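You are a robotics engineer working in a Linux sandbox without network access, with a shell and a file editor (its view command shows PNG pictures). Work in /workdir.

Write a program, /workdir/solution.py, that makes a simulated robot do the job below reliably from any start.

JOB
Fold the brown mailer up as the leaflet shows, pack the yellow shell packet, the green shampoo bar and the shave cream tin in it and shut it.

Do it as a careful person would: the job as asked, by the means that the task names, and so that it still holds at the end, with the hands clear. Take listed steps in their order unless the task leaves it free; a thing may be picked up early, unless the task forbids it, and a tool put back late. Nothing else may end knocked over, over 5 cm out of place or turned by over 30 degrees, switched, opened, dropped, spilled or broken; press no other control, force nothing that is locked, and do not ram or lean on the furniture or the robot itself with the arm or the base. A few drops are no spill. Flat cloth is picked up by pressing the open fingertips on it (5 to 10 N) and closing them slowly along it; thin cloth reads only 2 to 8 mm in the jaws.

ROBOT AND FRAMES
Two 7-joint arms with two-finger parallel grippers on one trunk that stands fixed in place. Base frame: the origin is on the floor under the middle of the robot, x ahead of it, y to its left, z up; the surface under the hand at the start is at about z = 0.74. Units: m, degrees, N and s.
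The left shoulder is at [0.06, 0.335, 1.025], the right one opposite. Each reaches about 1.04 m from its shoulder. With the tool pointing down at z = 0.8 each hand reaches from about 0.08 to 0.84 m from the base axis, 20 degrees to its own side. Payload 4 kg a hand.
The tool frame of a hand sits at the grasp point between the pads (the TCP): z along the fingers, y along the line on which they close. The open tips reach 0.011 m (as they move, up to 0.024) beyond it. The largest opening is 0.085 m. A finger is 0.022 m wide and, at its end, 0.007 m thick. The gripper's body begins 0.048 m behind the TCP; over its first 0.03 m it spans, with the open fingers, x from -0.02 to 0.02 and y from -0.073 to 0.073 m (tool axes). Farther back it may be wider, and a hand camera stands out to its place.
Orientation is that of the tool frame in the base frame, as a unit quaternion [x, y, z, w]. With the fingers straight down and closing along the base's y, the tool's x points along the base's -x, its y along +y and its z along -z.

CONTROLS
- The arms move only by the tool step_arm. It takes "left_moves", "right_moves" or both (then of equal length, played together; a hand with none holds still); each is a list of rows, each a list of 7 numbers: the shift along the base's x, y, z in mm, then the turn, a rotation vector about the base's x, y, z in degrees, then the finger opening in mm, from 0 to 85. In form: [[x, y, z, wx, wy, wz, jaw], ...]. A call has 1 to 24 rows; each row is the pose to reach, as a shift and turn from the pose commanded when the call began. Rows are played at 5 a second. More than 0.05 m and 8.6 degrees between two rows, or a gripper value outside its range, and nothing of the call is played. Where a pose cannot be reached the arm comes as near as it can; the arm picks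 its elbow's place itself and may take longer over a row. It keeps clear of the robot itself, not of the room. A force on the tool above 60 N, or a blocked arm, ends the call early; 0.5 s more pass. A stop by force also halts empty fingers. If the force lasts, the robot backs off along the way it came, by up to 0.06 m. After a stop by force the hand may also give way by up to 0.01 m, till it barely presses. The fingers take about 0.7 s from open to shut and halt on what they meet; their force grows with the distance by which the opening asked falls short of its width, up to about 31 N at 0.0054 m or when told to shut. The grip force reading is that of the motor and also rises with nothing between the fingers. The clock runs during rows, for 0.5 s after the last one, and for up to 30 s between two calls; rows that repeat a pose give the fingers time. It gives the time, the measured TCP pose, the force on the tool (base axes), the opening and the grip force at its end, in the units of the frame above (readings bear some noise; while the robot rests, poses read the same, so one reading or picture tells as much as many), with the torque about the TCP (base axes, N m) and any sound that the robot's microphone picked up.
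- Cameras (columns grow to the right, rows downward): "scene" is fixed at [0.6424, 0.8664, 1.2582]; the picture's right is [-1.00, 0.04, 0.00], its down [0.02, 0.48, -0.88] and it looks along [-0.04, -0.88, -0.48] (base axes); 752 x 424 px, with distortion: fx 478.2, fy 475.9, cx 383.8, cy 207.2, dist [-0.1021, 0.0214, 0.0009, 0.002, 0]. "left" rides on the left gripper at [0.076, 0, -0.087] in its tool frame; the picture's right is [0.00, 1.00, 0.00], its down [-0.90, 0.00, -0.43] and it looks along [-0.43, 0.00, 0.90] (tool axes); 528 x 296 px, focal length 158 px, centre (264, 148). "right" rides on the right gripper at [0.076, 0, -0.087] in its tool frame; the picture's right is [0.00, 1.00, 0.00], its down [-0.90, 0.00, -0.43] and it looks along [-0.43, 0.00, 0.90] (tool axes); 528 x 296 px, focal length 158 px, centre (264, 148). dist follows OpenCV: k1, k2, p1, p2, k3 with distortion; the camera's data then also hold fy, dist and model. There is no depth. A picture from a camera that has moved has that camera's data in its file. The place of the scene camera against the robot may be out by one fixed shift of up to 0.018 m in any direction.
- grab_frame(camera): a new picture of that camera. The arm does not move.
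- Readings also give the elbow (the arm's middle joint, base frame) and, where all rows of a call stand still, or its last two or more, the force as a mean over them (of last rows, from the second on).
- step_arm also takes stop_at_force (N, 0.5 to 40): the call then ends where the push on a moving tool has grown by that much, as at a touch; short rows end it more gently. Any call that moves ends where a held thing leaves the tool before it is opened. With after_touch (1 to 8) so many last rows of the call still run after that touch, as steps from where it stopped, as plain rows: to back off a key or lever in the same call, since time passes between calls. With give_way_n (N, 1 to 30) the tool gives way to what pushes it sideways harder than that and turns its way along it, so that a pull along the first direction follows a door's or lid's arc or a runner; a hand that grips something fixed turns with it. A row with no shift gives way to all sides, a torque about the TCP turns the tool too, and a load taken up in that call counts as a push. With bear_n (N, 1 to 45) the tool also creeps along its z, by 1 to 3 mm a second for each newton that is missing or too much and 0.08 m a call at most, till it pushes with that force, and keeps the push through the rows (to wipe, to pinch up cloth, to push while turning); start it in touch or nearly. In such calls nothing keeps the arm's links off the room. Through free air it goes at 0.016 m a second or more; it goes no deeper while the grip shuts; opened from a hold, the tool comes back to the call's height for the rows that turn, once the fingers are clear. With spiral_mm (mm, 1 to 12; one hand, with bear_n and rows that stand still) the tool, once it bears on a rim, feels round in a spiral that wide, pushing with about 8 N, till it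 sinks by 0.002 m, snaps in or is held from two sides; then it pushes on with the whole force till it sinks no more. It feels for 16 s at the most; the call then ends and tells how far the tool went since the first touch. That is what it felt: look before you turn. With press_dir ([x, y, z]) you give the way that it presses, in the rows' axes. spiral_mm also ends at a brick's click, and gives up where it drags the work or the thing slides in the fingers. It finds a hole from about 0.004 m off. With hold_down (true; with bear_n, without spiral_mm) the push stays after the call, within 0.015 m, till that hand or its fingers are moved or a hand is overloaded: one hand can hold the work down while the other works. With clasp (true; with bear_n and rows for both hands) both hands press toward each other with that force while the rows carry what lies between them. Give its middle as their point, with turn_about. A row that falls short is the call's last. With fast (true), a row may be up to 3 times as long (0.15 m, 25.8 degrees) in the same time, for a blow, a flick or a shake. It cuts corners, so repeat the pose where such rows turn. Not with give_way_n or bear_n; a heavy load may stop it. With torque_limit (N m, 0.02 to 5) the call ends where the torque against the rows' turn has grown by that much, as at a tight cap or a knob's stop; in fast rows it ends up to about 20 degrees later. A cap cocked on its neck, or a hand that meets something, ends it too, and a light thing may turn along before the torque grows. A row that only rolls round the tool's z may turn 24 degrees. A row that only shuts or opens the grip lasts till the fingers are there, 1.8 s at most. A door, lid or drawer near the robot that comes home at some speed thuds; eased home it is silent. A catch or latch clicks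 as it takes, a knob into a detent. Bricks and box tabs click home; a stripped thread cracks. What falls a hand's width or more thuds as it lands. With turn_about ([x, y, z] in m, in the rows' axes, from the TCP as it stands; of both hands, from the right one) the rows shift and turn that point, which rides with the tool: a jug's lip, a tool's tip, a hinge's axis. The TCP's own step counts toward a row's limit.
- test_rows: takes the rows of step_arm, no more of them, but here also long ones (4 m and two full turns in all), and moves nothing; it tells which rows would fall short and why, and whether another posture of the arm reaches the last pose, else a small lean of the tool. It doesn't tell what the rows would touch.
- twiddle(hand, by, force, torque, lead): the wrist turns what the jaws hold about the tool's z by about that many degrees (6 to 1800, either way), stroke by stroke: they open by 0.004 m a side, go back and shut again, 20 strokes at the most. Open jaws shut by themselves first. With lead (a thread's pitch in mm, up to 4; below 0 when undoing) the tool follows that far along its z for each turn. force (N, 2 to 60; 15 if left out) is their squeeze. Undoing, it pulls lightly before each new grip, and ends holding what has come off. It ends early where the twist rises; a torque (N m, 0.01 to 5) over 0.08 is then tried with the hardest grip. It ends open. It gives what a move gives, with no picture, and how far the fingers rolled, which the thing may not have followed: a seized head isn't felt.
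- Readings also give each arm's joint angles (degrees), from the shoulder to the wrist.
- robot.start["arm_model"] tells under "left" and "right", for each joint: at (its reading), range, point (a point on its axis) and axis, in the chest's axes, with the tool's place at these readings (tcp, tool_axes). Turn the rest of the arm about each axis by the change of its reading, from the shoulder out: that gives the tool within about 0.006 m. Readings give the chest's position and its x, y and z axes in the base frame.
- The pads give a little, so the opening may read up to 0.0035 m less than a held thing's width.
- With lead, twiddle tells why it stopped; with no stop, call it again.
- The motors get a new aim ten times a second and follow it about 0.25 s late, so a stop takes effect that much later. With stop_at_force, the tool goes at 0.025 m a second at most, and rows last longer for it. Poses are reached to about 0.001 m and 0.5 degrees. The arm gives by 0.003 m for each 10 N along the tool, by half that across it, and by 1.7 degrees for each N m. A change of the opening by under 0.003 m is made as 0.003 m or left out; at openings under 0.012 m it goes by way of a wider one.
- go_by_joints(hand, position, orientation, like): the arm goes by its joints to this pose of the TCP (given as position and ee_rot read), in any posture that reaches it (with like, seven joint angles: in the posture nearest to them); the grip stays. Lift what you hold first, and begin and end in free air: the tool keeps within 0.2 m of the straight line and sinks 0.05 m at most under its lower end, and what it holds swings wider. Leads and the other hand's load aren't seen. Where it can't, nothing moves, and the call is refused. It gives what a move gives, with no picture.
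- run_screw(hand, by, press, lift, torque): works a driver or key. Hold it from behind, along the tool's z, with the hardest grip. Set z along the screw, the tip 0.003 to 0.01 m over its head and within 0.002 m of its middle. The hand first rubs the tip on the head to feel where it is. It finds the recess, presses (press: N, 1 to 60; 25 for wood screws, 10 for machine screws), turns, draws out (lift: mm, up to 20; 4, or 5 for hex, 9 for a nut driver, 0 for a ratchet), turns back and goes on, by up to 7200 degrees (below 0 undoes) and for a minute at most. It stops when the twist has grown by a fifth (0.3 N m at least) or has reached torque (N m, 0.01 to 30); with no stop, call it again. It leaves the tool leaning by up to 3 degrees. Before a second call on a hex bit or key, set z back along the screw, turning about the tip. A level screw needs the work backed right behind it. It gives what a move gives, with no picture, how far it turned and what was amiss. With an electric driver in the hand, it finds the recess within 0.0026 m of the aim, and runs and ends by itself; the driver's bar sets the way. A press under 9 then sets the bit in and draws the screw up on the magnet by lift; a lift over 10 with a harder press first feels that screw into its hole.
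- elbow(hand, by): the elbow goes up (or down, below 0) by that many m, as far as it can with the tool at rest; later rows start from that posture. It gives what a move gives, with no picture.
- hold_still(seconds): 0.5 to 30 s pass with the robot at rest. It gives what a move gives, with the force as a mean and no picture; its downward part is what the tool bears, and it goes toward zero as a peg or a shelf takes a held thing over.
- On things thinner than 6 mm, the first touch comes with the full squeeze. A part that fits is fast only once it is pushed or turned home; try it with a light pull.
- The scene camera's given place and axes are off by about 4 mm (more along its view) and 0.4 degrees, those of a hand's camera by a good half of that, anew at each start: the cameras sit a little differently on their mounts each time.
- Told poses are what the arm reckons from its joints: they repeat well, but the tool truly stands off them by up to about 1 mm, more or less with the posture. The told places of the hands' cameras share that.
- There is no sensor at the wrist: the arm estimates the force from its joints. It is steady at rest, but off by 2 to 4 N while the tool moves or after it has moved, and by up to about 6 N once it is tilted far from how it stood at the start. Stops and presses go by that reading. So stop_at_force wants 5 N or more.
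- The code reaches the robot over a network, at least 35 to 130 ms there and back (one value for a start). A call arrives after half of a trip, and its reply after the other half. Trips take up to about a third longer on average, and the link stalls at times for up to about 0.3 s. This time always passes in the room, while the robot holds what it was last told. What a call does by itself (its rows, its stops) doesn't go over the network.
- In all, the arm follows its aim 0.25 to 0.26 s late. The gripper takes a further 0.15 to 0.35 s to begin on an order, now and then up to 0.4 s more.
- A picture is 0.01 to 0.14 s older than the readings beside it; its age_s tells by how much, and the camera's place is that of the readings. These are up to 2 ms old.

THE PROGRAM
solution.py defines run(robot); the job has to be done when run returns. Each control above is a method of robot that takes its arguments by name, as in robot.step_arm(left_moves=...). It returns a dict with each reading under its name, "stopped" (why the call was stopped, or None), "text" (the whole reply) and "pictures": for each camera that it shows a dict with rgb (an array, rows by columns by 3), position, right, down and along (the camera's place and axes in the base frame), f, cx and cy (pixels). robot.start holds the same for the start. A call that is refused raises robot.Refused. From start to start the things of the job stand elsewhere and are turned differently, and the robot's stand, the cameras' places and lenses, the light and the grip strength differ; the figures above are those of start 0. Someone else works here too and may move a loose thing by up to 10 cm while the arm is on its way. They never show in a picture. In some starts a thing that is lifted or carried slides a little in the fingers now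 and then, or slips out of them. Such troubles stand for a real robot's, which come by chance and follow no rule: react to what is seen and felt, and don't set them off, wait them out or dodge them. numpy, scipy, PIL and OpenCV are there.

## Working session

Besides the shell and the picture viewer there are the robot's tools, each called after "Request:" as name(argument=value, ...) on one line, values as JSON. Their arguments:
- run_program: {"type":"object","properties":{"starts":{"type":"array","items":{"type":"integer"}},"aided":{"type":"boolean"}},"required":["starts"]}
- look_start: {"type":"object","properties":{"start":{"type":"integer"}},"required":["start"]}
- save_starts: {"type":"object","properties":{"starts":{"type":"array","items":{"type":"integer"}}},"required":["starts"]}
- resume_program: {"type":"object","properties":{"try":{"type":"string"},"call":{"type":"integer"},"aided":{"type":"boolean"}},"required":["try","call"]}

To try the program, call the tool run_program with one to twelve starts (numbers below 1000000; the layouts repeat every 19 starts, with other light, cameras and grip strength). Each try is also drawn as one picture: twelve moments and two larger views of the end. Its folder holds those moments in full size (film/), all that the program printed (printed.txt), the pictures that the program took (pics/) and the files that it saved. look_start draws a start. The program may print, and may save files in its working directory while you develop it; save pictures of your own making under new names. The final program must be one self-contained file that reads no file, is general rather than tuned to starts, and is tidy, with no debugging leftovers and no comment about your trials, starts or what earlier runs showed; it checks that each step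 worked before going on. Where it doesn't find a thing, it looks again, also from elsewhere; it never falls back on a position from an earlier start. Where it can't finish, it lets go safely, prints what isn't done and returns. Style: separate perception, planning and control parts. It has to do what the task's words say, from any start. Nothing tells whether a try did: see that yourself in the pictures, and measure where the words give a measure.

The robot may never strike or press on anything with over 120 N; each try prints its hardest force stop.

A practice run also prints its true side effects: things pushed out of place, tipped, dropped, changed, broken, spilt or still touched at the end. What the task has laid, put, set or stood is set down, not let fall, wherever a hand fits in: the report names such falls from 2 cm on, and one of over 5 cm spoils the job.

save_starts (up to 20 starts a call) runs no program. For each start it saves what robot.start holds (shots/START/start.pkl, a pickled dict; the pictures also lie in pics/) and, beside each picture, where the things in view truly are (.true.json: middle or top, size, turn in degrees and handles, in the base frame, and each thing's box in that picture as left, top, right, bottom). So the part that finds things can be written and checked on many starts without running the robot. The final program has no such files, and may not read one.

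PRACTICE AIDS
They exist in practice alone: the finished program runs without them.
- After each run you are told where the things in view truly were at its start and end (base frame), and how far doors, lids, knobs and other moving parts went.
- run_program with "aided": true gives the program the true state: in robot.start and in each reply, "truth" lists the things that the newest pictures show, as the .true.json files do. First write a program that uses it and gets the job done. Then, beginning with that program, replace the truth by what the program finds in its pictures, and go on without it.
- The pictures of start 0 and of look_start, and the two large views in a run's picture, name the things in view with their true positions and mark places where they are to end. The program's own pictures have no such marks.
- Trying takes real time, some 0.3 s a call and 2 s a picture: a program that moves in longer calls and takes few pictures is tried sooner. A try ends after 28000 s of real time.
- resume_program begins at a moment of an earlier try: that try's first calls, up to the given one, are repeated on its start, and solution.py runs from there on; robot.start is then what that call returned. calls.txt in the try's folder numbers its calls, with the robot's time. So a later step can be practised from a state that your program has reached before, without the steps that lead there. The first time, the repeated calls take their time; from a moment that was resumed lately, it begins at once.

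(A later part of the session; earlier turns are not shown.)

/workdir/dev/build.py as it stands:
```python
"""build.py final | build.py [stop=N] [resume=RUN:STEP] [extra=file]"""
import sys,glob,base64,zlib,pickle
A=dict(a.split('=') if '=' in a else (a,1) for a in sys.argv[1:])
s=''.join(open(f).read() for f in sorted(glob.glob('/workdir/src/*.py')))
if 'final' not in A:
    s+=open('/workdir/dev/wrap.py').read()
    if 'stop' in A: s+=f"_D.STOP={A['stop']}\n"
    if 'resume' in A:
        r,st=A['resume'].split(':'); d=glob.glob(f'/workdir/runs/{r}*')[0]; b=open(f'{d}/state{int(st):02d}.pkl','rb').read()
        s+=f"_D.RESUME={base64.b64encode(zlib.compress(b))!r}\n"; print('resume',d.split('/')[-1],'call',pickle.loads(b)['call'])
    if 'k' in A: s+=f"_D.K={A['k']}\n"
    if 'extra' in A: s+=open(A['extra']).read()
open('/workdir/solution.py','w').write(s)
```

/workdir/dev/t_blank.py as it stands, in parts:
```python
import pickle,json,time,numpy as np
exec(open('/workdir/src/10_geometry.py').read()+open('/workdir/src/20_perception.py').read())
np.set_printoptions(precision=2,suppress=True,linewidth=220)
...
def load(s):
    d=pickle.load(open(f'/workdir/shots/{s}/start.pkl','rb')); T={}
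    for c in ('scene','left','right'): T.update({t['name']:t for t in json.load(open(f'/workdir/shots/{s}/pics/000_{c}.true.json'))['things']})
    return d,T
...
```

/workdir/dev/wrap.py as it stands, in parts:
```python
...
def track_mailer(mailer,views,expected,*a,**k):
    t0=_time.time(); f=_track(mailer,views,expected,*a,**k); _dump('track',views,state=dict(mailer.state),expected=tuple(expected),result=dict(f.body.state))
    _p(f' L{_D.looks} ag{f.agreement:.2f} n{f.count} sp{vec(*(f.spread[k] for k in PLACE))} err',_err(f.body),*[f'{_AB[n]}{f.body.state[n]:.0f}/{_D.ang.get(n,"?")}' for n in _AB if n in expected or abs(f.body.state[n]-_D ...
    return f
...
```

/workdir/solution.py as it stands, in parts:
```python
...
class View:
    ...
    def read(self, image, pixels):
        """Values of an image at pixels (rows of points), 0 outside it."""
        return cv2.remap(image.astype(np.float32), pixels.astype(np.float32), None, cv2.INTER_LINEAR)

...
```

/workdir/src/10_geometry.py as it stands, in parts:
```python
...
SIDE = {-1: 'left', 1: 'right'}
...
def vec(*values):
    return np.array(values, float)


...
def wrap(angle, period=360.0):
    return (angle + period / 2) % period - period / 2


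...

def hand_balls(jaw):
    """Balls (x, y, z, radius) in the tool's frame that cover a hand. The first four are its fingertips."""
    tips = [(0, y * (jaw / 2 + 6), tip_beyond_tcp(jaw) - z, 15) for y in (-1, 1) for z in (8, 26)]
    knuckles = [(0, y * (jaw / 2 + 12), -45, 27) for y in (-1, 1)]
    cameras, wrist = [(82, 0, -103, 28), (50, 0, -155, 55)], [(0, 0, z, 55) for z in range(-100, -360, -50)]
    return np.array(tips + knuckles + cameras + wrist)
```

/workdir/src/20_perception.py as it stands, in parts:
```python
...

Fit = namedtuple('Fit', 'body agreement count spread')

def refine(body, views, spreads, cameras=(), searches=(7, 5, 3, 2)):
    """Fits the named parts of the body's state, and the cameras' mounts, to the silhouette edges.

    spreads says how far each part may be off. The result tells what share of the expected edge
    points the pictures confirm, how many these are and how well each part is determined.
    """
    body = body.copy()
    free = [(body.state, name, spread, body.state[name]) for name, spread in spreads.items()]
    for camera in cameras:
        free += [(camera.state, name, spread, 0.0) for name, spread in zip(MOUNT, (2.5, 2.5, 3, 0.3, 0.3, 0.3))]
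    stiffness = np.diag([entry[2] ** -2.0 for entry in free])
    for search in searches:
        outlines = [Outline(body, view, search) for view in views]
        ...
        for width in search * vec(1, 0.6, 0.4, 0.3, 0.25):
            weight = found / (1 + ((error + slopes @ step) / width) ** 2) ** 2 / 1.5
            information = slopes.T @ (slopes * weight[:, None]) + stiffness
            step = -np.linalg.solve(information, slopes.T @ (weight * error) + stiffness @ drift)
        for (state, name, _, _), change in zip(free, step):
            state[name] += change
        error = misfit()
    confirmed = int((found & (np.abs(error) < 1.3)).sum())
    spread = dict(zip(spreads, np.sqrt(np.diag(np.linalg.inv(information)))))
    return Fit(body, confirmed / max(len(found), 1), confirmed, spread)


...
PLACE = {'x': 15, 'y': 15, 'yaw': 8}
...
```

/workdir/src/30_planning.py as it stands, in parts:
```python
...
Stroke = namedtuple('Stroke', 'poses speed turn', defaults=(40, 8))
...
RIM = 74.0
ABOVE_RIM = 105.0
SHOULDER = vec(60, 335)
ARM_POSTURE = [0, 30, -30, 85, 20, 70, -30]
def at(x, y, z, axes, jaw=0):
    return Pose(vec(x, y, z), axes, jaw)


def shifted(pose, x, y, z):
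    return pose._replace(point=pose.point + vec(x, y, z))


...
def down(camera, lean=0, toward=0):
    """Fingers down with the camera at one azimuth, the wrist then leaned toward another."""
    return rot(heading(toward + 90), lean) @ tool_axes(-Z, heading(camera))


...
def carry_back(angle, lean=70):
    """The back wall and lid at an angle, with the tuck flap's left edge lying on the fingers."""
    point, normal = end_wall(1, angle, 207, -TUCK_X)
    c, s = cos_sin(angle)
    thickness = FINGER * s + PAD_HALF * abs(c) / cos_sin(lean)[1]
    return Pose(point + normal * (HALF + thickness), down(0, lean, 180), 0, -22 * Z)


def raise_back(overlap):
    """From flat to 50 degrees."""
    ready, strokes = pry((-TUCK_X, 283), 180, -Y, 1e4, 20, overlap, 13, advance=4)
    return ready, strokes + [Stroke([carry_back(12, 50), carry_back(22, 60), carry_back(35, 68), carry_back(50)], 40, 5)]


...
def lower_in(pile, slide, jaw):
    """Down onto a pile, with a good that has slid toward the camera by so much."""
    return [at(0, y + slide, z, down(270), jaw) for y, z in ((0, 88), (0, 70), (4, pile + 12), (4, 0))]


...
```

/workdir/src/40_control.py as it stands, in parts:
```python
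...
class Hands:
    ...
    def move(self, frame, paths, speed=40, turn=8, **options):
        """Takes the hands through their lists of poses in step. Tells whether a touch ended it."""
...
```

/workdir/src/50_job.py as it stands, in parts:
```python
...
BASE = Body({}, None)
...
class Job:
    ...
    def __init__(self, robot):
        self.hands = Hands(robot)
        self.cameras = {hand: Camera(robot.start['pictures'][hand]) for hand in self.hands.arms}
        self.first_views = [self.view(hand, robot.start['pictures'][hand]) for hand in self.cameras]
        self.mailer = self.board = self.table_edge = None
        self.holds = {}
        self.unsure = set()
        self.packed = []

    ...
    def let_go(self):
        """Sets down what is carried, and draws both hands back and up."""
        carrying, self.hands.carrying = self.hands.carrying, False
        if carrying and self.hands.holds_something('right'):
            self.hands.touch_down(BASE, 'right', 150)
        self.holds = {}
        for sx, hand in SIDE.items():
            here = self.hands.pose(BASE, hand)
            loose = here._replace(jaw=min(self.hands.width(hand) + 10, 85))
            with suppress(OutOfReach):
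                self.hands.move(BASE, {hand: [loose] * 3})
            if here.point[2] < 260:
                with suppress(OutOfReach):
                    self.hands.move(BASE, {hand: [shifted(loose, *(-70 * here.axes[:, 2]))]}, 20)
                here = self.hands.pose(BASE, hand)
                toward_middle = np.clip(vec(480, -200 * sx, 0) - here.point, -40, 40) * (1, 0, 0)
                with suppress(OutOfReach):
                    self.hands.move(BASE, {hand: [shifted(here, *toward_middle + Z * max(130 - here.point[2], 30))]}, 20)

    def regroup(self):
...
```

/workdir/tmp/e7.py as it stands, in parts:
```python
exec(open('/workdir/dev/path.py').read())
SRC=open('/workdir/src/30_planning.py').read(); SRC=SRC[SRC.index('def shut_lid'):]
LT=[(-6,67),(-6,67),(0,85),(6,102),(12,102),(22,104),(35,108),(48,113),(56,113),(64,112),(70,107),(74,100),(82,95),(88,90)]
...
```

```bash
cd /workdir; ls tmp | head -40; sed -n '/== 12/,/== 13/p' runs/046_start18/log.txt | cut -c1-120 | tail -9; for s in 18 0 12 16 5 9 13 17; do grep -A5 " slide " runs/046_start$s/log.txt | grep -E "slide" | tr '\n' ' '; echo; done
```

```text
a.png
b.png
dbg.py
e1.py
e10.py
e11.py
e2.py
e3.py
e4.py
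e5.py
e6.py
e7.py
e8.py
e9.py
g1.py
g2.py
g3.py
g4.py
g5.py
h.py
m0.png
m1.txt
m12.png
m12.txt
m18.png
m2.txt
m6.png
rect.py
src_v1
t3.py
t4.py
wr.pkl
x_self.py
 L48 ag0.97 n258 sp[0.2 0.3 0.1] err [0. -0.7 -0.1]
 slide 0.0 [2.2 -0.4 -6.8] 0
#362 643s r:[0 0 88] F[0 -1 -1] w54 [0. -0.7 -0.1] 
#363 646s r:[0 4 49] F[-1 -2 -1] w54 [0. -0.7 -0.1] 
#364 ! stopped in row 14 (right hand): the held thing left the tool
#365 650s r:[-1 4 2] F[1 -4 2] w52 [0. -0.7 -0.1] 
#366 653s r:[0 -8 110] F[-1 0 -1] w85 [0. -0.7 -0.1] 
#368 656s r:[195 -30 110] F[-1 -2 -1] w85 [0. -0.7 -0.1] 
== 13 fold the tuck flap in (call 368, 1134s real)
== 1 slide the mailer to where both hands reach it (call 5, 23s real)  slide -0.5 [0.1 0.3 -7.3] 0  slide -3.4 [-0.3 0.1 -6.7] 0  slide 0.0 [2.2 -0.4 -6.8] 0 
== 1 slide the mailer to where both hands reach it (call 5, 24s real)  slide -3.9 [-3.2 0.6 -6.9] 0  slide -4.3 [-1.8 1.6 -6.4] 0  slide 0.0 [-0.6 -0.2 -5.6] 0 
== 1 slide the mailer to where both hands reach it (call 5, 21s real)  slide 1.7 [-0.7 -0.3 1.9] 0  slide -0.6 [0.5 -0.3 -6.1] 0  slide 0.0 [-1.2 0. -5.9] 0 
== 1 slide the mailer to where both hands reach it (call 5, 19s real)  slide -0.0 [0. 0.4 -7.] 0  slide -3.6 [-1.5 -0.4 -5.4] 0  slide 0.0 [0.4 1.4 -6.5] 0 
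== 1 slide the mailer to where both hands reach it (call 5, 19s real)  slide 1.7 [-0.6 -0.4 -0.8] 0  slide -0.4 [-0.1 -0.5 -4.8] 0  slide 0.0 [-0.8 -0.5 -6.8] 0 
== 1 slide the mailer to where both hands reach it (call 5, 23s real)  slide 0.2 [0.1 0. -6.2] 0  slide -4.4 [-0.7 -0.2 -5.5] 0  slide 0.0 [-0.2 0.5 -6.] 0 
== 1 slide the mailer to where both hands reach it (call 5, 20s real)  slide 2.9 [1. -0.7 -6.3] 0  slide -1.4 [0.5 -1.2 -5.7] 0  slide 0.0 [1.6 -0.7 -6.3] 0 
== 1 slide the mailer to where both hands reach it (call 5, 21s real)  slide 0.1 [-0.4 -0.4 -5.4] 0  slide -1.9 [-0.3 -0.6 -5.9] 0  slide 0.0 [0.5 0.2 -5.9] 0 
```

```bash
cd /workdir; python3 -c "
from PIL import Image
im=Image.open('start0/pics/000_scene.png'); print(im.size)
import glob
print(glob.glob('runs/046_start0/film/*')[:30])
"; cat runs/046_start0/printed.txt
```

```text
(752, 424)
['runs/046_start0/film/03_103s.png', 'runs/046_start0/film/07_335s.png', 'runs/046_start0/film/09_636s.png', 'runs/046_start0/film/10_705s.png', 'runs/046_start0/film/04_148s.png', 'runs/046_start0/film/00_0s.png', 'runs/046_start0/film/02_67s.png', 'runs/046_start0/film/08_462s.png', 'runs/046_start0/film/06_268s.png', 'runs/046_start0/film/05_192s.png', 'runs/046_start0/film/11_792s.png', 'runs/046_start0/film/01_42s.png']
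The mailer is folded, packed and shut.
```

```bash
cd /workdir; cat > tmp/ing.py <<'E'
import pickle,glob,sys,numpy as np
np.set_printoptions(precision=0,suppress=True)
for d in sorted(glob.glob(f'runs/{sys.argv[1]}_start*')):
    L=sorted(glob.glob(d+'/look*.pkl'))
    if not L: continue
    p=pickle.load(open(L[-1],'rb')); t=p['truth']; out=[]
    c,s=np.cos(np.radians(t[2])),np.sin(np.radians(t[2]))
    for k,v in p['things'].items():
        if any(w in k for w in('packet','bar','tin')):
            q=np.array(v['centre'])*1000-[t[0],t[1],740]
            out.append(f"{k.split()[-1]} {np.array([c*q[0]+s*q[1],-s*q[0]+c*q[1],q[2]])} t{v['tilt']}")
    print(d[5:],*out)
E
python3 tmp/ing.py 046; ls runs/046_start18/pics | tail -30 | tr '\n' ' '
```

```text
046_start0 packet [-0.  4. 11.] t0 bar [-0.  3. 28.] t0 tin [-0.  5. 44.] t0
046_start12 packet [ 1.  4. 11.] t0 bar [-0.  2. 28.] t0 tin [-0.  4. 44.] t0
046_start13 packet [ 2.  6. 11.] t0 bar [ 1.  2. 28.] t0 tin [ 2.  2. 44.] t0
046_start16 packet [ 2.  4. 11.] t0 bar [ 1.  2. 28.] t0 tin [ 1.  4. 44.] t0
046_start17 packet [ 0.  5. 11.] t0 bar [ 1.  2. 28.] t0 tin [ 1.  5. 44.] t0
046_start18 packet [-0.  6. 11.] t0 bar [-0.  3. 28.] t0 tin [-1.  5. 44.] t0
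046_start5 packet [ 1.  6. 11.] t0 bar [ 1.  3. 28.] t0 tin [ 1.  3. 44.] t0
046_start9 packet [-1.  6. 11.] t0 bar [-2.  3. 28.] t0 tin [-2.  7. 44.] t0
443_right.json 443_right.png 445_left.json 445_left.png 446_right.json 446_right.png 453_left.json 453_left.png 454_right.json 454_right.png 463_left.json 463_left.png 464_right.json 464_right.png 470_left.json 470_left.png 471_right.json 471_right.png 478_left.json 478_left.png 479_right.json 479_right.png 482_left.json 482_left.png 483_right.json 483_right.png 495_left.json 495_left.png 496_right.json 496_right.png 
```

```bash
cd /workdir; python3 - <<'E'
import re
def sub(f,a,b):
    s=open(f).read(); assert s.count(a)==1,(f,a,s.count(a)); open(f,'w').write(s.replace(a,b))
g,p,c,j='src/10_geometry.py','src/30_planning.py','src/40_control.py','src/50_job.py'
sub(g,"- 33.0\n\n\n\ndef hand_balls","- 33.0\n\n\ndef hand_balls")
sub(p,"ABOVE_RIM = 105.0\n","")
sub(p,"""    return ready, strokes + [Stroke([carry_back(12, 50), carry_back(22, 60), carry_back(35, 68), carry_back(50)], 40, 5)]
""","""    poses = [carry_back(angle, lean) for angle, lean in ((12, 50), (22, 60), (35, 68), (50, 70))]
    return ready, strokes + [Stroke(poses, 40, 5)]
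""")
sub(p,"""    return [at(0, y + slide, z, down(270), jaw) for y, z in ((0, 88), (0, 70), (4, pile + 12), (4, 0))]
""","""    steps = ((0, 88), (0, 70), (4, pile + 12), (4, max(pile - 12, 0)))
    return [at(0, y + slide, z, down(270), jaw) for y, z in steps]
""")
sub(j,"""                toward_middle = np.clip(vec(480, -200 * sx, 0) - here.point, -40, 40) * (1, 0, 0)
                with suppress(OutOfReach):
                    self.hands.move(BASE, {hand: [shifted(here, *toward_middle + Z * max(130 - here.point[2], 30))]}, 20)
""","""                clear = shifted(here, np.clip(480 - here.point[0], -40, 40), 0, max(130 - here.point[2], 30))
                with suppress(OutOfReach):
                    self.hands.move(BASE, {hand: [clear]}, 20)
""")
sub(j,"""        self.holds = {}
        for sx, hand in SIDE.items():
            here""","""        self.holds = {}
        for hand in SIDE.values():
            here""")
E
python3 dev/build.py final; awk 'length>120{print FILENAME": "FNR": "length}' solution.py; python3 -m pyflakes solution.py 2>&1 | head; python3 - <<'E'
import ast,re
s=open('/workdir/solution.py').read(); t=ast.parse(s)
names=set()
for n in ast.walk(t):
    if isinstance(n,(ast.FunctionDef,ast.ClassDef)): names.add(n.name)
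    if isinstance(n,ast.Name) and isinstance(n.ctx,ast.Store): names.add(n.id)
    if isinstance(n,ast.Attribute) and isinstance(n.ctx,ast.Store): names.add(n.attr)
    if isinstance(n,ast.alias): names.add(n.asname or n.name)
print([n for n in names if len(re.findall(r'\b'+n+r'\b',s))<2])
for f in ast.walk(t):
    if isinstance(f,ast.FunctionDef):
        used={n.id for n in ast.walk(f) if isinstance(n,ast.Name) and isinstance(n.ctx,ast.Load)}
        st={n.id for n in ast.walk(f) if isinstance(n,ast.Name) and isinstance(n.ctx,ast.Store)}|{a.arg for a in f.args.args}
        u=st-used-{'self','_'}
        if u: print(f.name,u)
print([a for a in ('spread',) if len(re.findall(r'\.'+a+r'\b',s))==0])
E
```

```text
python3.13: No module named pyflakes
['run']
['spread']
```

```bash
cd /workdir; python3 - <<'E'
def sub(f,a,b):
    s=open(f).read(); assert s.count(a)==1,(f,a,s.count(a)); open(f,'w').write(s.replace(a,b))
f='src/20_perception.py'
sub(f,"Fit = namedtuple('Fit', 'body agreement count spread')","Fit = namedtuple('Fit', 'body agreement count')")
sub(f,"""    spread = dict(zip(spreads, np.sqrt(np.diag(np.linalg.inv(information)))))
    return Fit(body, confirmed / max(len(found), 1), confirmed, spread)""","""    return Fit(body, confirmed / max(len(found), 1), confirmed)""")
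sub(f,"""    points the pictures confirm, how many these are and how well each part is determined.""","""    points the pictures confirm, and how many these are.""")
sub('dev/wrap.py'," sp{vec(*(f.spread[k] for k in PLACE))}","")
E
grep -n "spread\|Fit(" dev/mock2.py dev/looks.py | head; python3 dev/build.py
```

```text
dev/mock2.py:23:    m.find_good=lambda g,*a,**k:goods[g.name]; m.fit_good=lambda *a,**k:None; m.area_inside=lambda *a:999; m.Hands.holds_something=lambda *a:True; m.refine=lambda b,*a,**k:m.Fit(b,1,99,{}); m.track_mailer=lambda b,v,e,*a,**k:m.Fit(b.copy({k:np.float64(x) for k,x in b.state.items()}),1,99,dict.fromkeys(b.state,0))
```

```bash
cd /workdir; sed -i 's/m.Fit(b,1,99,{})/m.Fit(b,1,99)/; s/,1,99,dict.fromkeys(b.state,0))/,1,99)/' dev/mock2.py; timeout 300 python3 dev/mock2.py 3 -q | tail -5
```

```text
START 3 [444. 225.] t=626 calls=303 {'elbow_y': -387} elbows 14 == 0  | q 3 l -11,27,-31,94,15,63,-24 | q 3 r -1,27,-32,95,15,63,-35 |== 1  | q 10 l -13,27,-8,110,6,43,-89 | q 10 r 43,44,-6,77,5,59,-140 | q 11 l -54,42,-55,105,41,56,71 | q 11 r 10,48,-52,90,41,63,17 |== 2  | q 13 l -11,46,-29,81,16,78,-20 | q 13 r 37,35,-30,97,21,53,-75 | q 25 r 83,44,13,102,49,21,-115 |== 3  | q 34 l -20,59,-48,62,42,75,67 |== 4  | q 50 r 19,39,-21,105,-7,26,-119 | q 56 l 1,51,5,81,-23,77,104 | q 62 l -24,32,-12,128,-48,34,147 | q 69 l -21,21,-0,112,0,47,110 | q 70 l -5,21,21,113,-10,48,32 | q 72 l 12,25,44,113,-22,51,-46 | q 80 r 21,35,-33,93,22,58,-60 |== 5  | q 95 r -1,54,-53,83,21,61,-6 | q 97 r 6,49,-21,89,-27,50,62 | q 99 r -3,52,-30,109,-64,23,120 | q 102 r 17,63,-11,101,-108,44,165 | q 105 r 24,59,-4,103,-96,47,116 |== 6  | q 110 l -5,24,20,108,-11,50,30 | q 111 r 63,37,39,90,-26,61,52 | q 113 r 70,41,53,91,-35,66,-99 | q 119 l -47,55,-16,90,-25,66,126 |==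 7  | q 129 l -22,44,3,82,-11,78,79 |== 8  | q 132 r 58,36,30,90,-19,59,-23 | q 134 l 11,28,43,108,-23,53,-47 | q 140 r 39,41,6,92,-5,47,52 | q 147 r -2,51,-26,109,-46,20,129 | q 152 r 36,36,-4,113,-104,15,68 | q 153 r 74,45,37,97,-49,28,-8 | q 155 r 69,52,21,81,-2,39,-55 |== 9  | q 169 l -5,24,19,108,-10,50,30 | q 171 r 60,36,33,90,-22,60,-110 | q 177 l -24,35,-4,105,3,40,101 | q 185 l -42,35,-15,119,-48,43,76 | q 187 l 2,31,-3,133,-52,-3,48 | q 197 l 5,26,34,108,-18,51,38 |== 10 | q 203 r 30,36,-14,90,10,56,42 | q 213 r 46,66,-34,32,31,86,117 | q 217 r 27,43,-27,84,21,58,75 |== 11 | q 230 r 46,66,-34,32,31,86,117 | q 234 r 28,43,-27,84,21,58,75 |== 12 | q 248 r 48,65,-26,33,23,85,119 | q 252 r 33,41,-18,85,14,56,81 |== 13 | q 256 r 57,35,28,90,-18,59,-69 | q 263 l -16,48,37,74,-44,104,-11 | q 265 l -43,70,-10,61,-56,114,-50 | q 268 l -56,77,-44,84,-33,80,62 | q 270 l -56,74,-32,68,-38,102,16 |== 14 | q 271 l -41,69,-14,54,-39,98,-50 |== 15 | q 280 l -15,24,6,107,-3,49,-67 | q 287 r 7,56,-1,87,-79,65,-41 |== 16 | q 293 r 24,38,-12,69,-16,60,58 | q 296 r 57,37,4,98,-5,8,46 | q 300 r 53,37,6,81,-4,62,14 | q 303 l -32,26,-17,108,10,47,10
```

Request:
run_program(starts=[20,21,22,23,25,26,27,29,30,33,34], aided=true)

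```text
start 20: the program ran to its end; ended at 802 s after 473 calls; force stops 0; side effects: none; picture: runs/047_start20/film.png
truly, at the start (base frame, m): brown mailer middle [0.418, 0.198, 0.741], turned -70.0 degrees; yellow shell packet middle [0.44, -0.275, 0.756], turned 100.0 degrees; brown mailer inside top [0.422, 0.2, 0.743], turned -70.0 degrees; green shampoo bar middle [0.518, -0.261, 0.756], turned 100.0 degrees; shave cream tin middle [0.597, -0.248, 0.756], turned 100.0 degrees; brown mailer back wall middle [0.507, 0.231, 0.741], turned to -0.0 degrees (shut 90.0, open 0.0); brown goods board middle [0.518, -0.261, 0.744], turned 100.0 degrees; brown mailer lid middle [0.594, 0.264, 0.741], turned to -0.0 degrees (shut 90.0, open 0.0); brown mailer left back ear middle [0.463, 0.345, 0.741], turned to 0.0 degrees (shut 90.0, open 0.0); brown mailer right back ear middle [0.548, 0.117, 0.741], turned to 0.0 degrees (shut 90.0, open 0.0); brown mailer left lid wing middle [0.554, 0.37, 0.741], turned to 0.0 degrees (shut 90.0, open 0.0); brown mailer left outer wall middle [0.372, 0.324, 0.741], turned to -0.0 degrees (shut 90.0, open 0.0); brown mailer right lid wing middle [0.633, 0.157, 0.741], turned to 0.0 degrees (shut 90.0, open 0.0); brown mailer right outer wall middle [0.465, 0.073, 0.741], turned to -0.0 degrees (shut 90.0, open 0.0); brown mailer front wall middle [0.33, 0.166, 0.741], turned to 0.0 degrees (shut 90.0, open 0.0); brown mailer left wall top middle [0.358, 0.36, 0.741], turned to 0.0 degrees (shut 90.0, open 0.0)
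truly, at the end (base frame, m): brown mailer middle [0.474, 0.226, 0.741], turned -88.0 degrees; brown mailer right wall top middle [0.477, 0.131, 0.812], turned to 93.7 degrees (shut 90.0, open 0.0); brown mailer right outer wall middle [0.477, 0.128, 0.777], turned to 89.6 degrees (shut 90.0, open 0.0); brown mailer right lid wing middle [0.478, 0.143, 0.784], turned to 98.1 degrees (shut 90.0, open 0.0); brown mailer right inner wall middle [0.476, 0.135, 0.777], turned to 85.7 degrees (shut 90.0, open 0.0); brown mailer left wall top middle [0.471, 0.321, 0.812], turned to 92.0 degrees (shut 90.0, open 0.0); brown mailer left outer wall middle [0.471, 0.325, 0.777], turned to 89.6 degrees (shut 90.0, open 0.0); brown mailer left lid wing middle [0.472, 0.31, 0.784], turned to 97.1 degrees (shut 90.0, open 0.0); brown mailer lid middle [0.474, 0.226, 0.81], turned to 91.2 degrees (shut 90.0, open 0.0); brown mailer front wall middle [0.414, 0.224, 0.777], turned to 89.3 degrees (shut 90.0, open 0.0); brown mailer tuck flap middle [0.417, 0.225, 0.776], turned to 88.4 degrees (shut 90.0, open 0.0); brown mailer back wall middle [0.532, 0.228, 0.777], turned to 91.1 degrees (shut 90.0, open 0.0); teal t-shirt middle [0.66, 0.693, 0.772], its own corners (two of the hem, then the upper outer ends) [[0.665, 0.614, 0.741], [0.657, 0.686, 0.741], [0.759, 0.743, 0.741], [0.584, 0.638, 0.741]], the middle of its top edge [0.683, 0.777, 0.745], 20% lying open; brown goods board middle [0.518, -0.261, 0.744], turned 100.0 degrees
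truly, parts that move: brown mailer back wall turns from 90 (shut) to 0 (open) degrees: -0 at the start, -0 to 161.9 on the way, 91.1 at the end; brown mailer lid turns from 90 (shut) to 0 (open) degrees: -0 at the start, -14.2 to 91.3 on the way, 91.2 at the end; brown mailer left back ear turns from 90 (shut) to 0 (open) degrees: 0 at the start, -76.6 to 145.6 on the way, 89.5 at the end; brown mailer right back ear turns from 90 (shut) to 0 (open) degrees: 0 at the start, -76.6 to 146.6 on the way, 89.5 at the end; brown mailer left lid wing turns from 90 (shut) to 0 (open) degrees: 0 at the start, -10.9 to 167.4 on the way, 97.1 at the end; brown mailer left outer wall turns from 90 (shut) to 0 (open) degrees: -0 at the start, -0 to 90.3 on the way, 89.6 at the end; brown mailer right lid wing turns from 90 (shut) to 0 (open) degrees: 0 at the start, -1.5 to 169 on the way, 98.1 at the end; brown mailer right outer wall turns from 90 (shut) to 0 (open) degrees: -0 at the start, -0.1 to 90.4 on the way, 89.6 at the end
Trying to pack the shave cream tin: what was carried has left the fingers.
The mailer is folded, packed and shut.

start 21: the program ran to its end; ended at 783 s after 457 calls; force stops 0; side effects: none; picture: runs/047_start21/film.png
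truly, at the start (base frame, m): brown mailer middle [0.53, 0.045, 0.741], turned -67.0 degrees; yellow shell packet middle [0.595, -0.305, 0.756], turned -64.0 degrees; brown mailer inside top [0.534, 0.047, 0.743], turned -67.0 degrees; green shampoo bar middle [0.523, -0.339, 0.756], turned -64.0 degrees; shave cream tin middle [0.451, -0.374, 0.756], turned -64.0 degrees; brown goods board middle [0.523, -0.339, 0.744], turned -64.0 degrees; brown mailer left front ear middle [0.397, 0.12, 0.741], turned to -0.0 degrees (shut 90.0, open 0.0); brown mailer left outer wall middle [0.478, 0.169, 0.741], turned to -0.0 degrees (shut 90.0, open 0.0); brown mailer front wall middle [0.444, 0.008, 0.741], turned to 0.0 degrees (shut 90.0, open 0.0); brown mailer left wall top middle [0.462, 0.204, 0.741], turned to 0.0 degrees (shut 90.0, open 0.0); brown mailer left inner wall middle [0.447, 0.239, 0.741], turned to 0.0 degrees (shut 90.0, open 0.0); brown mailer left back ear middle [0.568, 0.194, 0.741], turned to 0.0 degrees (shut 90.0, open 0.0); brown mailer back wall middle [0.617, 0.083, 0.741], turned to -0.0 degrees (shut 90.0, open 0.0); brown mailer right front ear middle [0.493, -0.103, 0.741], turned to -0.0 degrees (shut 90.0, open 0.0); brown mailer right outer wall middle [0.583, -0.078, 0.741], turned to -0.0 degrees (shut 90.0, open 0.0); brown mailer right back ear middle [0.664, -0.029, 0.741], turned to 0.0 degrees (shut 90.0, open 0.0)
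truly, at the end (base frame, m): brown mailer middle [0.474, 0.227, 0.741], turned -91.0 degrees; yellow shell packet middle [0.479, 0.225, 0.751], turned -1.0 degrees; brown mailer inside top [0.478, 0.226, 0.743], turned -91.0 degrees; green shampoo bar middle [0.476, 0.226, 0.768], turned -1.0 degrees; shave cream tin middle [0.44, 0.1, 0.748], turned 7.0 degrees; brown mailer right lid wing middle [0.533, 0.112, 0.87], turned to 0.0 degrees (shut 90.0, open 0.0); brown mailer right wall top middle [0.472, 0.131, 0.812], turned to 93.7 degrees (shut 90.0, open 0.0); brown mailer left lid wing middle [0.539, 0.338, 0.87], turned to 0.0 degrees (shut 90.0, open 0.0); brown mailer tuck flap middle [0.538, 0.225, 0.959], turned to 0.5 degrees (shut 90.0, open 0.0); brown mailer right outer wall middle [0.471, 0.128, 0.777], turned to 89.6 degrees (shut 90.0, open 0.0); brown mailer right inner wall middle [0.472, 0.135, 0.777], turned to 85.7 degrees (shut 90.0, open 0.0); brown mailer lid middle [0.536, 0.225, 0.87], turned to -1.0 degrees (shut 90.0, open 0.0); brown mailer left wall top middle [0.476, 0.322, 0.813], turned to 86.3 degrees (shut 90.0, open 0.0); brown mailer left outer wall middle [0.477, 0.325, 0.777], turned to 89.6 degrees (shut 90.0, open 0.0); brown mailer left inner wall middle [0.476, 0.318, 0.778], turned to 93.1 degrees (shut 90.0, open 0.0); brown mailer back wall middle [0.533, 0.225, 0.777], turned to 89.3 degrees (shut 90.0, open 0.0)
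truly, parts that move: brown mailer left front ear turns from 90 (shut) to 0 (open) degrees: -0 at the start, -78.8 to 144.6 on the way, 89.5 at the end; brown mailer left outer wall turns from 90 (shut) to 0 (open) degrees: -0 at the start, -0 to 90.3 on the way, 89.6 at the end; brown mailer front wall turns from 90 (shut) to 0 (open) degrees: 0 at the start, 0 to 162.8 on the way, 89.3 at the end; brown mailer left wall top turns from 90 (shut) to 0 (open) degrees: 0 at the start, -0.4 to 99.4 on the way, 86.3 at the end; brown mailer left inner wall turns from 90 (shut) to 0 (open) degrees: 0 at the start, 0 to 103.1 on the way, 93.1 at the end; brown mailer left back ear turns from 90 (shut) to 0 (open) degrees: 0 at the start, -76 to 148.4 on the way, 89.5 at the end; brown mailer back wall turns from 90 (shut) to 0 (open) degrees: -0 at the start, -0 to 161.8 on the way, 89.3 at the end; brown mailer right front ear turns from 90 (shut) to 0 (open) degrees: -0 at the start, -78.8 to 143.1 on the way, 89.5 at the end
Trying to pack the shave cream tin: what was carried has left the fingers.
Trying to pack the shave cream tin: the shave cream tin is not to be seen in the mailer.
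Trying to pack the shave cream tin: the shave cream tin is not to be seen in the mailer.
Trying to pack the shave cream tin: the shave cream tin is not to be seen in the mailer.
Not done: pack the shave cream tin; fold the tuck flap in; fold the left wing in; fold the right wing in; shut the lid.

start 22: the program ran to its end; ended at 831 s after 454 calls; force stops 0; side effects: none; picture: runs/047_start22/film.png
truly, at the start (base frame, m): brown mailer middle [0.435, 0.073, 0.741], turned -133.0 degrees; yellow shell packet middle [0.391, -0.268, 0.756], turned 56.0 degrees; brown mailer inside top [0.438, 0.07, 0.743], turned -133.0 degrees; green shampoo bar middle [0.458, -0.313, 0.756], turned 56.0 degrees; shave cream tin middle [0.524, -0.358, 0.756], turned 56.0 degrees; brown goods board middle [0.458, -0.313, 0.744], turned 56.0 degrees; brown mailer front wall middle [0.366, 0.137, 0.741], turned to 0.0 degrees (shut 90.0, open 0.0); brown mailer left outer wall middle [0.526, 0.171, 0.741], turned to -0.0 degrees (shut 90.0, open 0.0); brown mailer back wall middle [0.504, 0.009, 0.741], turned to -0.0 degrees (shut 90.0, open 0.0); brown mailer left front ear middle [0.449, 0.225, 0.741], turned to -0.0 degrees (shut 90.0, open 0.0); brown mailer right lid wing middle [0.495, -0.138, 0.741], turned to 0.0 degrees (shut 90.0, open 0.0); brown mailer left back ear middle [0.586, 0.099, 0.741], turned to 0.0 degrees (shut 90.0, open 0.0); brown mailer left wall top middle [0.553, 0.2, 0.741], turned to 0.0 degrees (shut 90.0, open 0.0); brown mailer right outer wall middle [0.344, -0.025, 0.741], turned to -0.0 degrees (shut 90.0, open 0.0); brown mailer right front ear middle [0.284, 0.048, 0.741], turned to -0.0 degrees (shut 90.0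, open 0.0); brown mailer left inner wall middle [0.579, 0.228, 0.741], turned to 0.0 degrees (shut 90.0, open 0.0)
truly, at the end (base frame, m): brown mailer middle [0.47, 0.227, 0.741], turned -92.0 degrees; brown mailer right wall top middle [0.467, 0.132, 0.812], turned to 92.1 degrees (shut 90.0, open 0.0); brown mailer right outer wall middle [0.467, 0.129, 0.777], turned to 89.6 degrees (shut 90.0, open 0.0); brown mailer right lid wing middle [0.469, 0.143, 0.784], turned to 97.5 degrees (shut 90.0, open 0.0); brown mailer right inner wall middle [0.467, 0.136, 0.777], turned to 87.3 degrees (shut 90.0, open 0.0); brown mailer left wall top middle [0.473, 0.322, 0.812], turned to 94.5 degrees (shut 90.0, open 0.0); brown mailer left outer wall middle [0.473, 0.325, 0.777], turned to 89.6 degrees (shut 90.0, open 0.0); brown mailer left lid wing middle [0.474, 0.311, 0.784], turned to 97.2 degrees (shut 90.0, open 0.0); brown mailer lid middle [0.47, 0.227, 0.81], turned to 91.3 degrees (shut 90.0, open 0.0); brown mailer front wall middle [0.41, 0.229, 0.777], turned to 89.3 degrees (shut 90.0, open 0.0); brown mailer tuck flap middle [0.413, 0.229, 0.776], turned to 88.4 degrees (shut 90.0, open 0.0); brown mailer back wall middle [0.528, 0.225, 0.777], turned to 91.0 degrees (shut 90.0, open 0.0); teal t-shirt middle [0.61, 0.643, 0.772], its own corners (two of the hem, then the upper outer ends) [[0.615, 0.564, 0.741], [0.607, 0.636, 0.741], [0.709, 0.693, 0.741], [0.534, 0.588, 0.741]], the middle of its top edge [0.633, 0.727, 0.745], 20% lying open; brown goods board middle [0.458, -0.313, 0.744], turned 56.0 degrees
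truly, parts that move: brown mailer front wall turns from 90 (shut) to 0 (open) degrees: 0 at the start, 0 to 163.1 on the way, 89.3 at the end; brown mailer left outer wall turns from 90 (shut) to 0 (open) degrees: -0 at the start, -0 to 90.3 on the way, 89.6 at the end; brown mailer back wall turns from 90 (shut) to 0 (open) degrees: -0 at the start, -0 to 162.4 on the way, 91 at the end; brown mailer left front ear turns from 90 (shut) to 0 (open) degrees: -0 at the start, -78.8 to 143.2 on the way, 89.5 at the end; brown mailer right lid wing turns from 90 (shut) to 0 (open) degrees: 0 at the start, -0.1 to 167.2 on the way, 97.5 at the end; brown mailer left back ear turns from 90 (shut) to 0 (open) degrees: 0 at the start, -78.2 to 148 on the way, 89.5 at the end; brown mailer left wall top turns from 90 (shut) to 0 (open) degrees: 0 at the start, -0.6 to 99.5 on the way, 94.5 at the end; brown mailer right outer wall turns from 90 (shut) to 0 (open) degrees: -0 at the start, -0 to 90.4 on the way, 89.6 at the end
The mailer is folded, packed and shut.

start 23: the program ran to its end; ended at 784 s after 444 calls; force stops 0; side effects: none; picture: runs/047_start23/film.png
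truly, at the start (base frame, m): brown mailer middle [0.362, 0.245, 0.741], turned -86.0 degrees; yellow shell packet middle [0.342, -0.133, 0.756], turned 13.0 degrees; brown mailer inside top [0.366, 0.245, 0.743], turned -86.0 degrees; green shampoo bar middle [0.36, -0.211, 0.756], turned 13.0 degrees; shave cream tin middle [0.378, -0.289, 0.756], turned 13.0 degrees; brown mailer back wall middle [0.456, 0.252, 0.741], turned to -0.0 degrees (shut 90.0, open 0.0); brown goods board middle [0.36, -0.211, 0.744], turned 13.0 degrees; brown mailer lid middle [0.549, 0.259, 0.741], turned to -0.0 degrees (shut 90.0, open 0.0); brown mailer left back ear middle [0.446, 0.373, 0.741], turned to 0.0 degrees (shut 90.0, open 0.0); brown mailer left lid wing middle [0.54, 0.372, 0.741], turned to 0.0 degrees (shut 90.0, open 0.0); brown mailer right back ear middle [0.464, 0.131, 0.741], turned to 0.0 degrees (shut 90.0, open 0.0); brown mailer left outer wall middle [0.352, 0.378, 0.741], turned to -0.0 degrees (shut 90.0, open 0.0); brown mailer right lid wing middle [0.557, 0.146, 0.741], turned to 0.0 degrees (shut 90.0, open 0.0); brown mailer tuck flap middle [0.638, 0.265, 0.741], turned to -0.0 degrees (shut 90.0, open 0.0); brown mailer left wall top middle [0.349, 0.417, 0.741], turned to 0.0 degrees (shut 90.0, open 0.0); brown mailer right outer wall middle [0.372, 0.111, 0.741], turned to -0.0 degrees (shut 90.0, open 0.0)
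truly, at the end (base frame, m): brown mailer middle [0.464, 0.226, 0.741], turned -89.0 degrees; brown mailer right wall top middle [0.466, 0.131, 0.812], turned to 92.0 degrees (shut 90.0, open 0.0); brown mailer right outer wall middle [0.466, 0.128, 0.777], turned to 89.6 degrees (shut 90.0, open 0.0); brown mailer right lid wing middle [0.467, 0.143, 0.784], turned to 97.6 degrees (shut 90.0, open 0.0); brown mailer right inner wall middle [0.466, 0.135, 0.777], turned to 87.4 degrees (shut 90.0, open 0.0); brown mailer left wall top middle [0.463, 0.321, 0.813], turned to 90.2 degrees (shut 90.0, open 0.0); brown mailer left outer wall middle [0.463, 0.325, 0.777], turned to 89.6 degrees (shut 90.0, open 0.0); brown mailer left lid wing middle [0.464, 0.31, 0.784], turned to 97.2 degrees (shut 90.0, open 0.0); brown mailer lid middle [0.465, 0.226, 0.81], turned to 91.2 degrees (shut 90.0, open 0.0); brown mailer front wall middle [0.405, 0.225, 0.777], turned to 89.3 degrees (shut 90.0, open 0.0); brown mailer tuck flap middle [0.408, 0.225, 0.776], turned to 88.4 degrees (shut 90.0, open 0.0); brown mailer back wall middle [0.523, 0.227, 0.777], turned to 91.1 degrees (shut 90.0, open 0.0); brown goods board middle [0.36, -0.211, 0.744], turned 13.0 degrees; teal t-shirt middle [0.611, 0.743, 0.772], its own corners (two of the hem, then the upper outer ends) [[0.615, 0.664, 0.741], [0.607, 0.736, 0.741], [0.709, 0.792, 0.741], [0.534, 0.688, 0.741]], the middle of its top edge [0.634, 0.827, 0.745], 20% lying open
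truly, parts that move: brown mailer back wall turns from 90 (shut) to 0 (open) degrees: -0 at the start, -0 to 162.4 on the way, 91.1 at the end; brown mailer lid turns from 90 (shut) to 0 (open) degrees: -0 at the start, -13.7 to 91.3 on the way, 91.2 at the end; brown mailer left back ear turns from 90 (shut) to 0 (open) degrees: 0 at the start, -78.2 to 147.7 on the way, 89.5 at the end; brown mailer left lid wing turns from 90 (shut) to 0 (open) degrees: 0 at the start, -10.3 to 167 on the way, 97.2 at the end; brown mailer right back ear turns from 90 (shut) to 0 (open) degrees: 0 at the start, -78.2 to 147.3 on the way, 89.5 at the end; brown mailer left outer wall turns from 90 (shut) to 0 (open) degrees: -0 at the start, -0 to 90.3 on the way, 89.6 at the end; brown mailer right lid wing turns from 90 (shut) to 0 (open) degrees: 0 at the start, -1.3 to 167.2 on the way, 97.6 at the end; brown mailer tuck flap turns from 90 (shut) to 0 (open) degrees: -0 at the start, -0.7 to 118.5 on the way, 88.4 at the end
The mailer is folded, packed and shut.

start 25: the program ran to its end; ended at 812 s after 444 calls; force stops 0; side effects: none; picture: runs/047_start25/film.png
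truly, at the start (base frame, m): brown mailer middle [0.436, 0.177, 0.741], turned -111.0 degrees; yellow shell packet middle [0.576, -0.319, 0.756], turned 154.0 degrees; brown mailer inside top [0.44, 0.176, 0.743], turned -111.0 degrees; green shampoo bar middle [0.611, -0.247, 0.756], turned 154.0 degrees; shave cream tin middle [0.646, -0.175, 0.756], turned 154.0 degrees; brown mailer back wall middle [0.524, 0.143, 0.741], turned to -0.0 degrees (shut 90.0, open 0.0); brown goods board middle [0.611, -0.247, 0.744], turned 154.0 degrees; brown mailer left back ear middle [0.567, 0.256, 0.741], turned to 0.0 degrees (shut 90.0, open 0.0); brown mailer lid middle [0.61, 0.109, 0.741], turned to -0.0 degrees (shut 90.0, open 0.0); brown mailer left outer wall middle [0.485, 0.302, 0.741], turned to -0.0 degrees (shut 90.0, open 0.0); brown mailer left lid wing middle [0.652, 0.215, 0.741], turned to 0.0 degrees (shut 90.0, open 0.0); brown mailer right back ear middle [0.478, 0.03, 0.741], turned to 0.0 degrees (shut 90.0, open 0.0); brown mailer left wall top middle [0.499, 0.338, 0.741], turned to 0.0 degrees (shut 90.0, open 0.0); brown mailer right lid wing middle [0.569, 0.003, 0.741], turned to 0.0 degrees (shut 90.0, open 0.0); brown mailer right outer wall middle [0.387, 0.053, 0.741], turned to -0.0 degrees (shut 90.0, open 0.0); brown mailer front wall middle [0.348, 0.212, 0.741], turned to 0.0 degrees (shut 90.0, open 0.0)
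truly, at the end (base frame, m): brown mailer middle [0.463, 0.224, 0.741], turned -94.0 degrees; brown mailer right wall top middle [0.456, 0.129, 0.812], turned to 91.9 degrees (shut 90.0, open 0.0); brown mailer right outer wall middle [0.456, 0.126, 0.777], turned to 89.6 degrees (shut 90.0, open 0.0); brown mailer right lid wing middle [0.458, 0.141, 0.784], turned to 97.0 degrees (shut 90.0, open 0.0); brown mailer right inner wall middle [0.456, 0.133, 0.777], turned to 87.5 degrees (shut 90.0, open 0.0); brown mailer left wall top middle [0.47, 0.319, 0.812], turned to 93.7 degrees (shut 90.0, open 0.0); brown mailer left outer wall middle [0.471, 0.322, 0.777], turned to 89.6 degrees (shut 90.0, open 0.0); brown mailer left front ear middle [0.437, 0.321, 0.776], turned to 89.5 degrees (shut 90.0, open 0.0); brown mailer left lid wing middle [0.471, 0.308, 0.784], turned to 97.3 degrees (shut 90.0, open 0.0); brown mailer lid middle [0.463, 0.224, 0.81], turned to 91.2 degrees (shut 90.0, open 0.0); brown mailer front wall middle [0.404, 0.229, 0.777], turned to 89.3 degrees (shut 90.0, open 0.0); brown mailer tuck flap middle [0.407, 0.228, 0.776], turned to 88.4 degrees (shut 90.0, open 0.0); brown mailer back wall middle [0.521, 0.22, 0.777], turned to 91.1 degrees (shut 90.0, open 0.0); teal t-shirt middle [0.711, 0.693, 0.772], its own corners (two of the hem, then the upper outer ends) [[0.715, 0.614, 0.741], [0.707, 0.686, 0.741], [0.809, 0.742, 0.741], [0.634, 0.638, 0.741]], the middle of its top edge [0.734, 0.777, 0.745], 20% lying open; brown goods board middle [0.611, -0.247, 0.744], turned 154.0 degrees
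truly, parts that move: brown mailer back wall turns from 90 (shut) to 0 (open) degrees: -0 at the start, -0 to 162.4 on the way, 91.1 at the end; brown mailer left back ear turns from 90 (shut) to 0 (open) degrees: 0 at the start, -78.1 to 146.2 on the way, 89.5 at the end; brown mailer lid turns from 90 (shut) to 0 (open) degrees: -0 at the start, -14.9 to 91.3 on the way, 91.2 at the end; brown mailer left outer wall turns from 90 (shut) to 0 (open) degrees: -0 at the start, -0 to 90.3 on the way, 89.6 at the end; brown mailer left lid wing turns from 90 (shut) to 0 (open) degrees: 0 at the start, -10.8 to 167 on the way, 97.3 at the end; brown mailer right back ear turns from 90 (shut) to 0 (open) degrees: 0 at the start, -78.1 to 148 on the way, 89.5 at the end; brown mailer left wall top turns from 90 (shut) to 0 (open) degrees: 0 at the start, -0.5 to 99.5 on the way, 93.7 at the end; brown mailer right lid wing turns from 90 (shut) to 0 (open) degrees: 0 at the start, -1.2 to 166.3 on the way, 97 at the end
The mailer is folded, packed and shut.

start 26: the program ran to its end; ended at 858 s after 495 calls; force stops 0; side effects: none; picture: runs/047_start26/film.png
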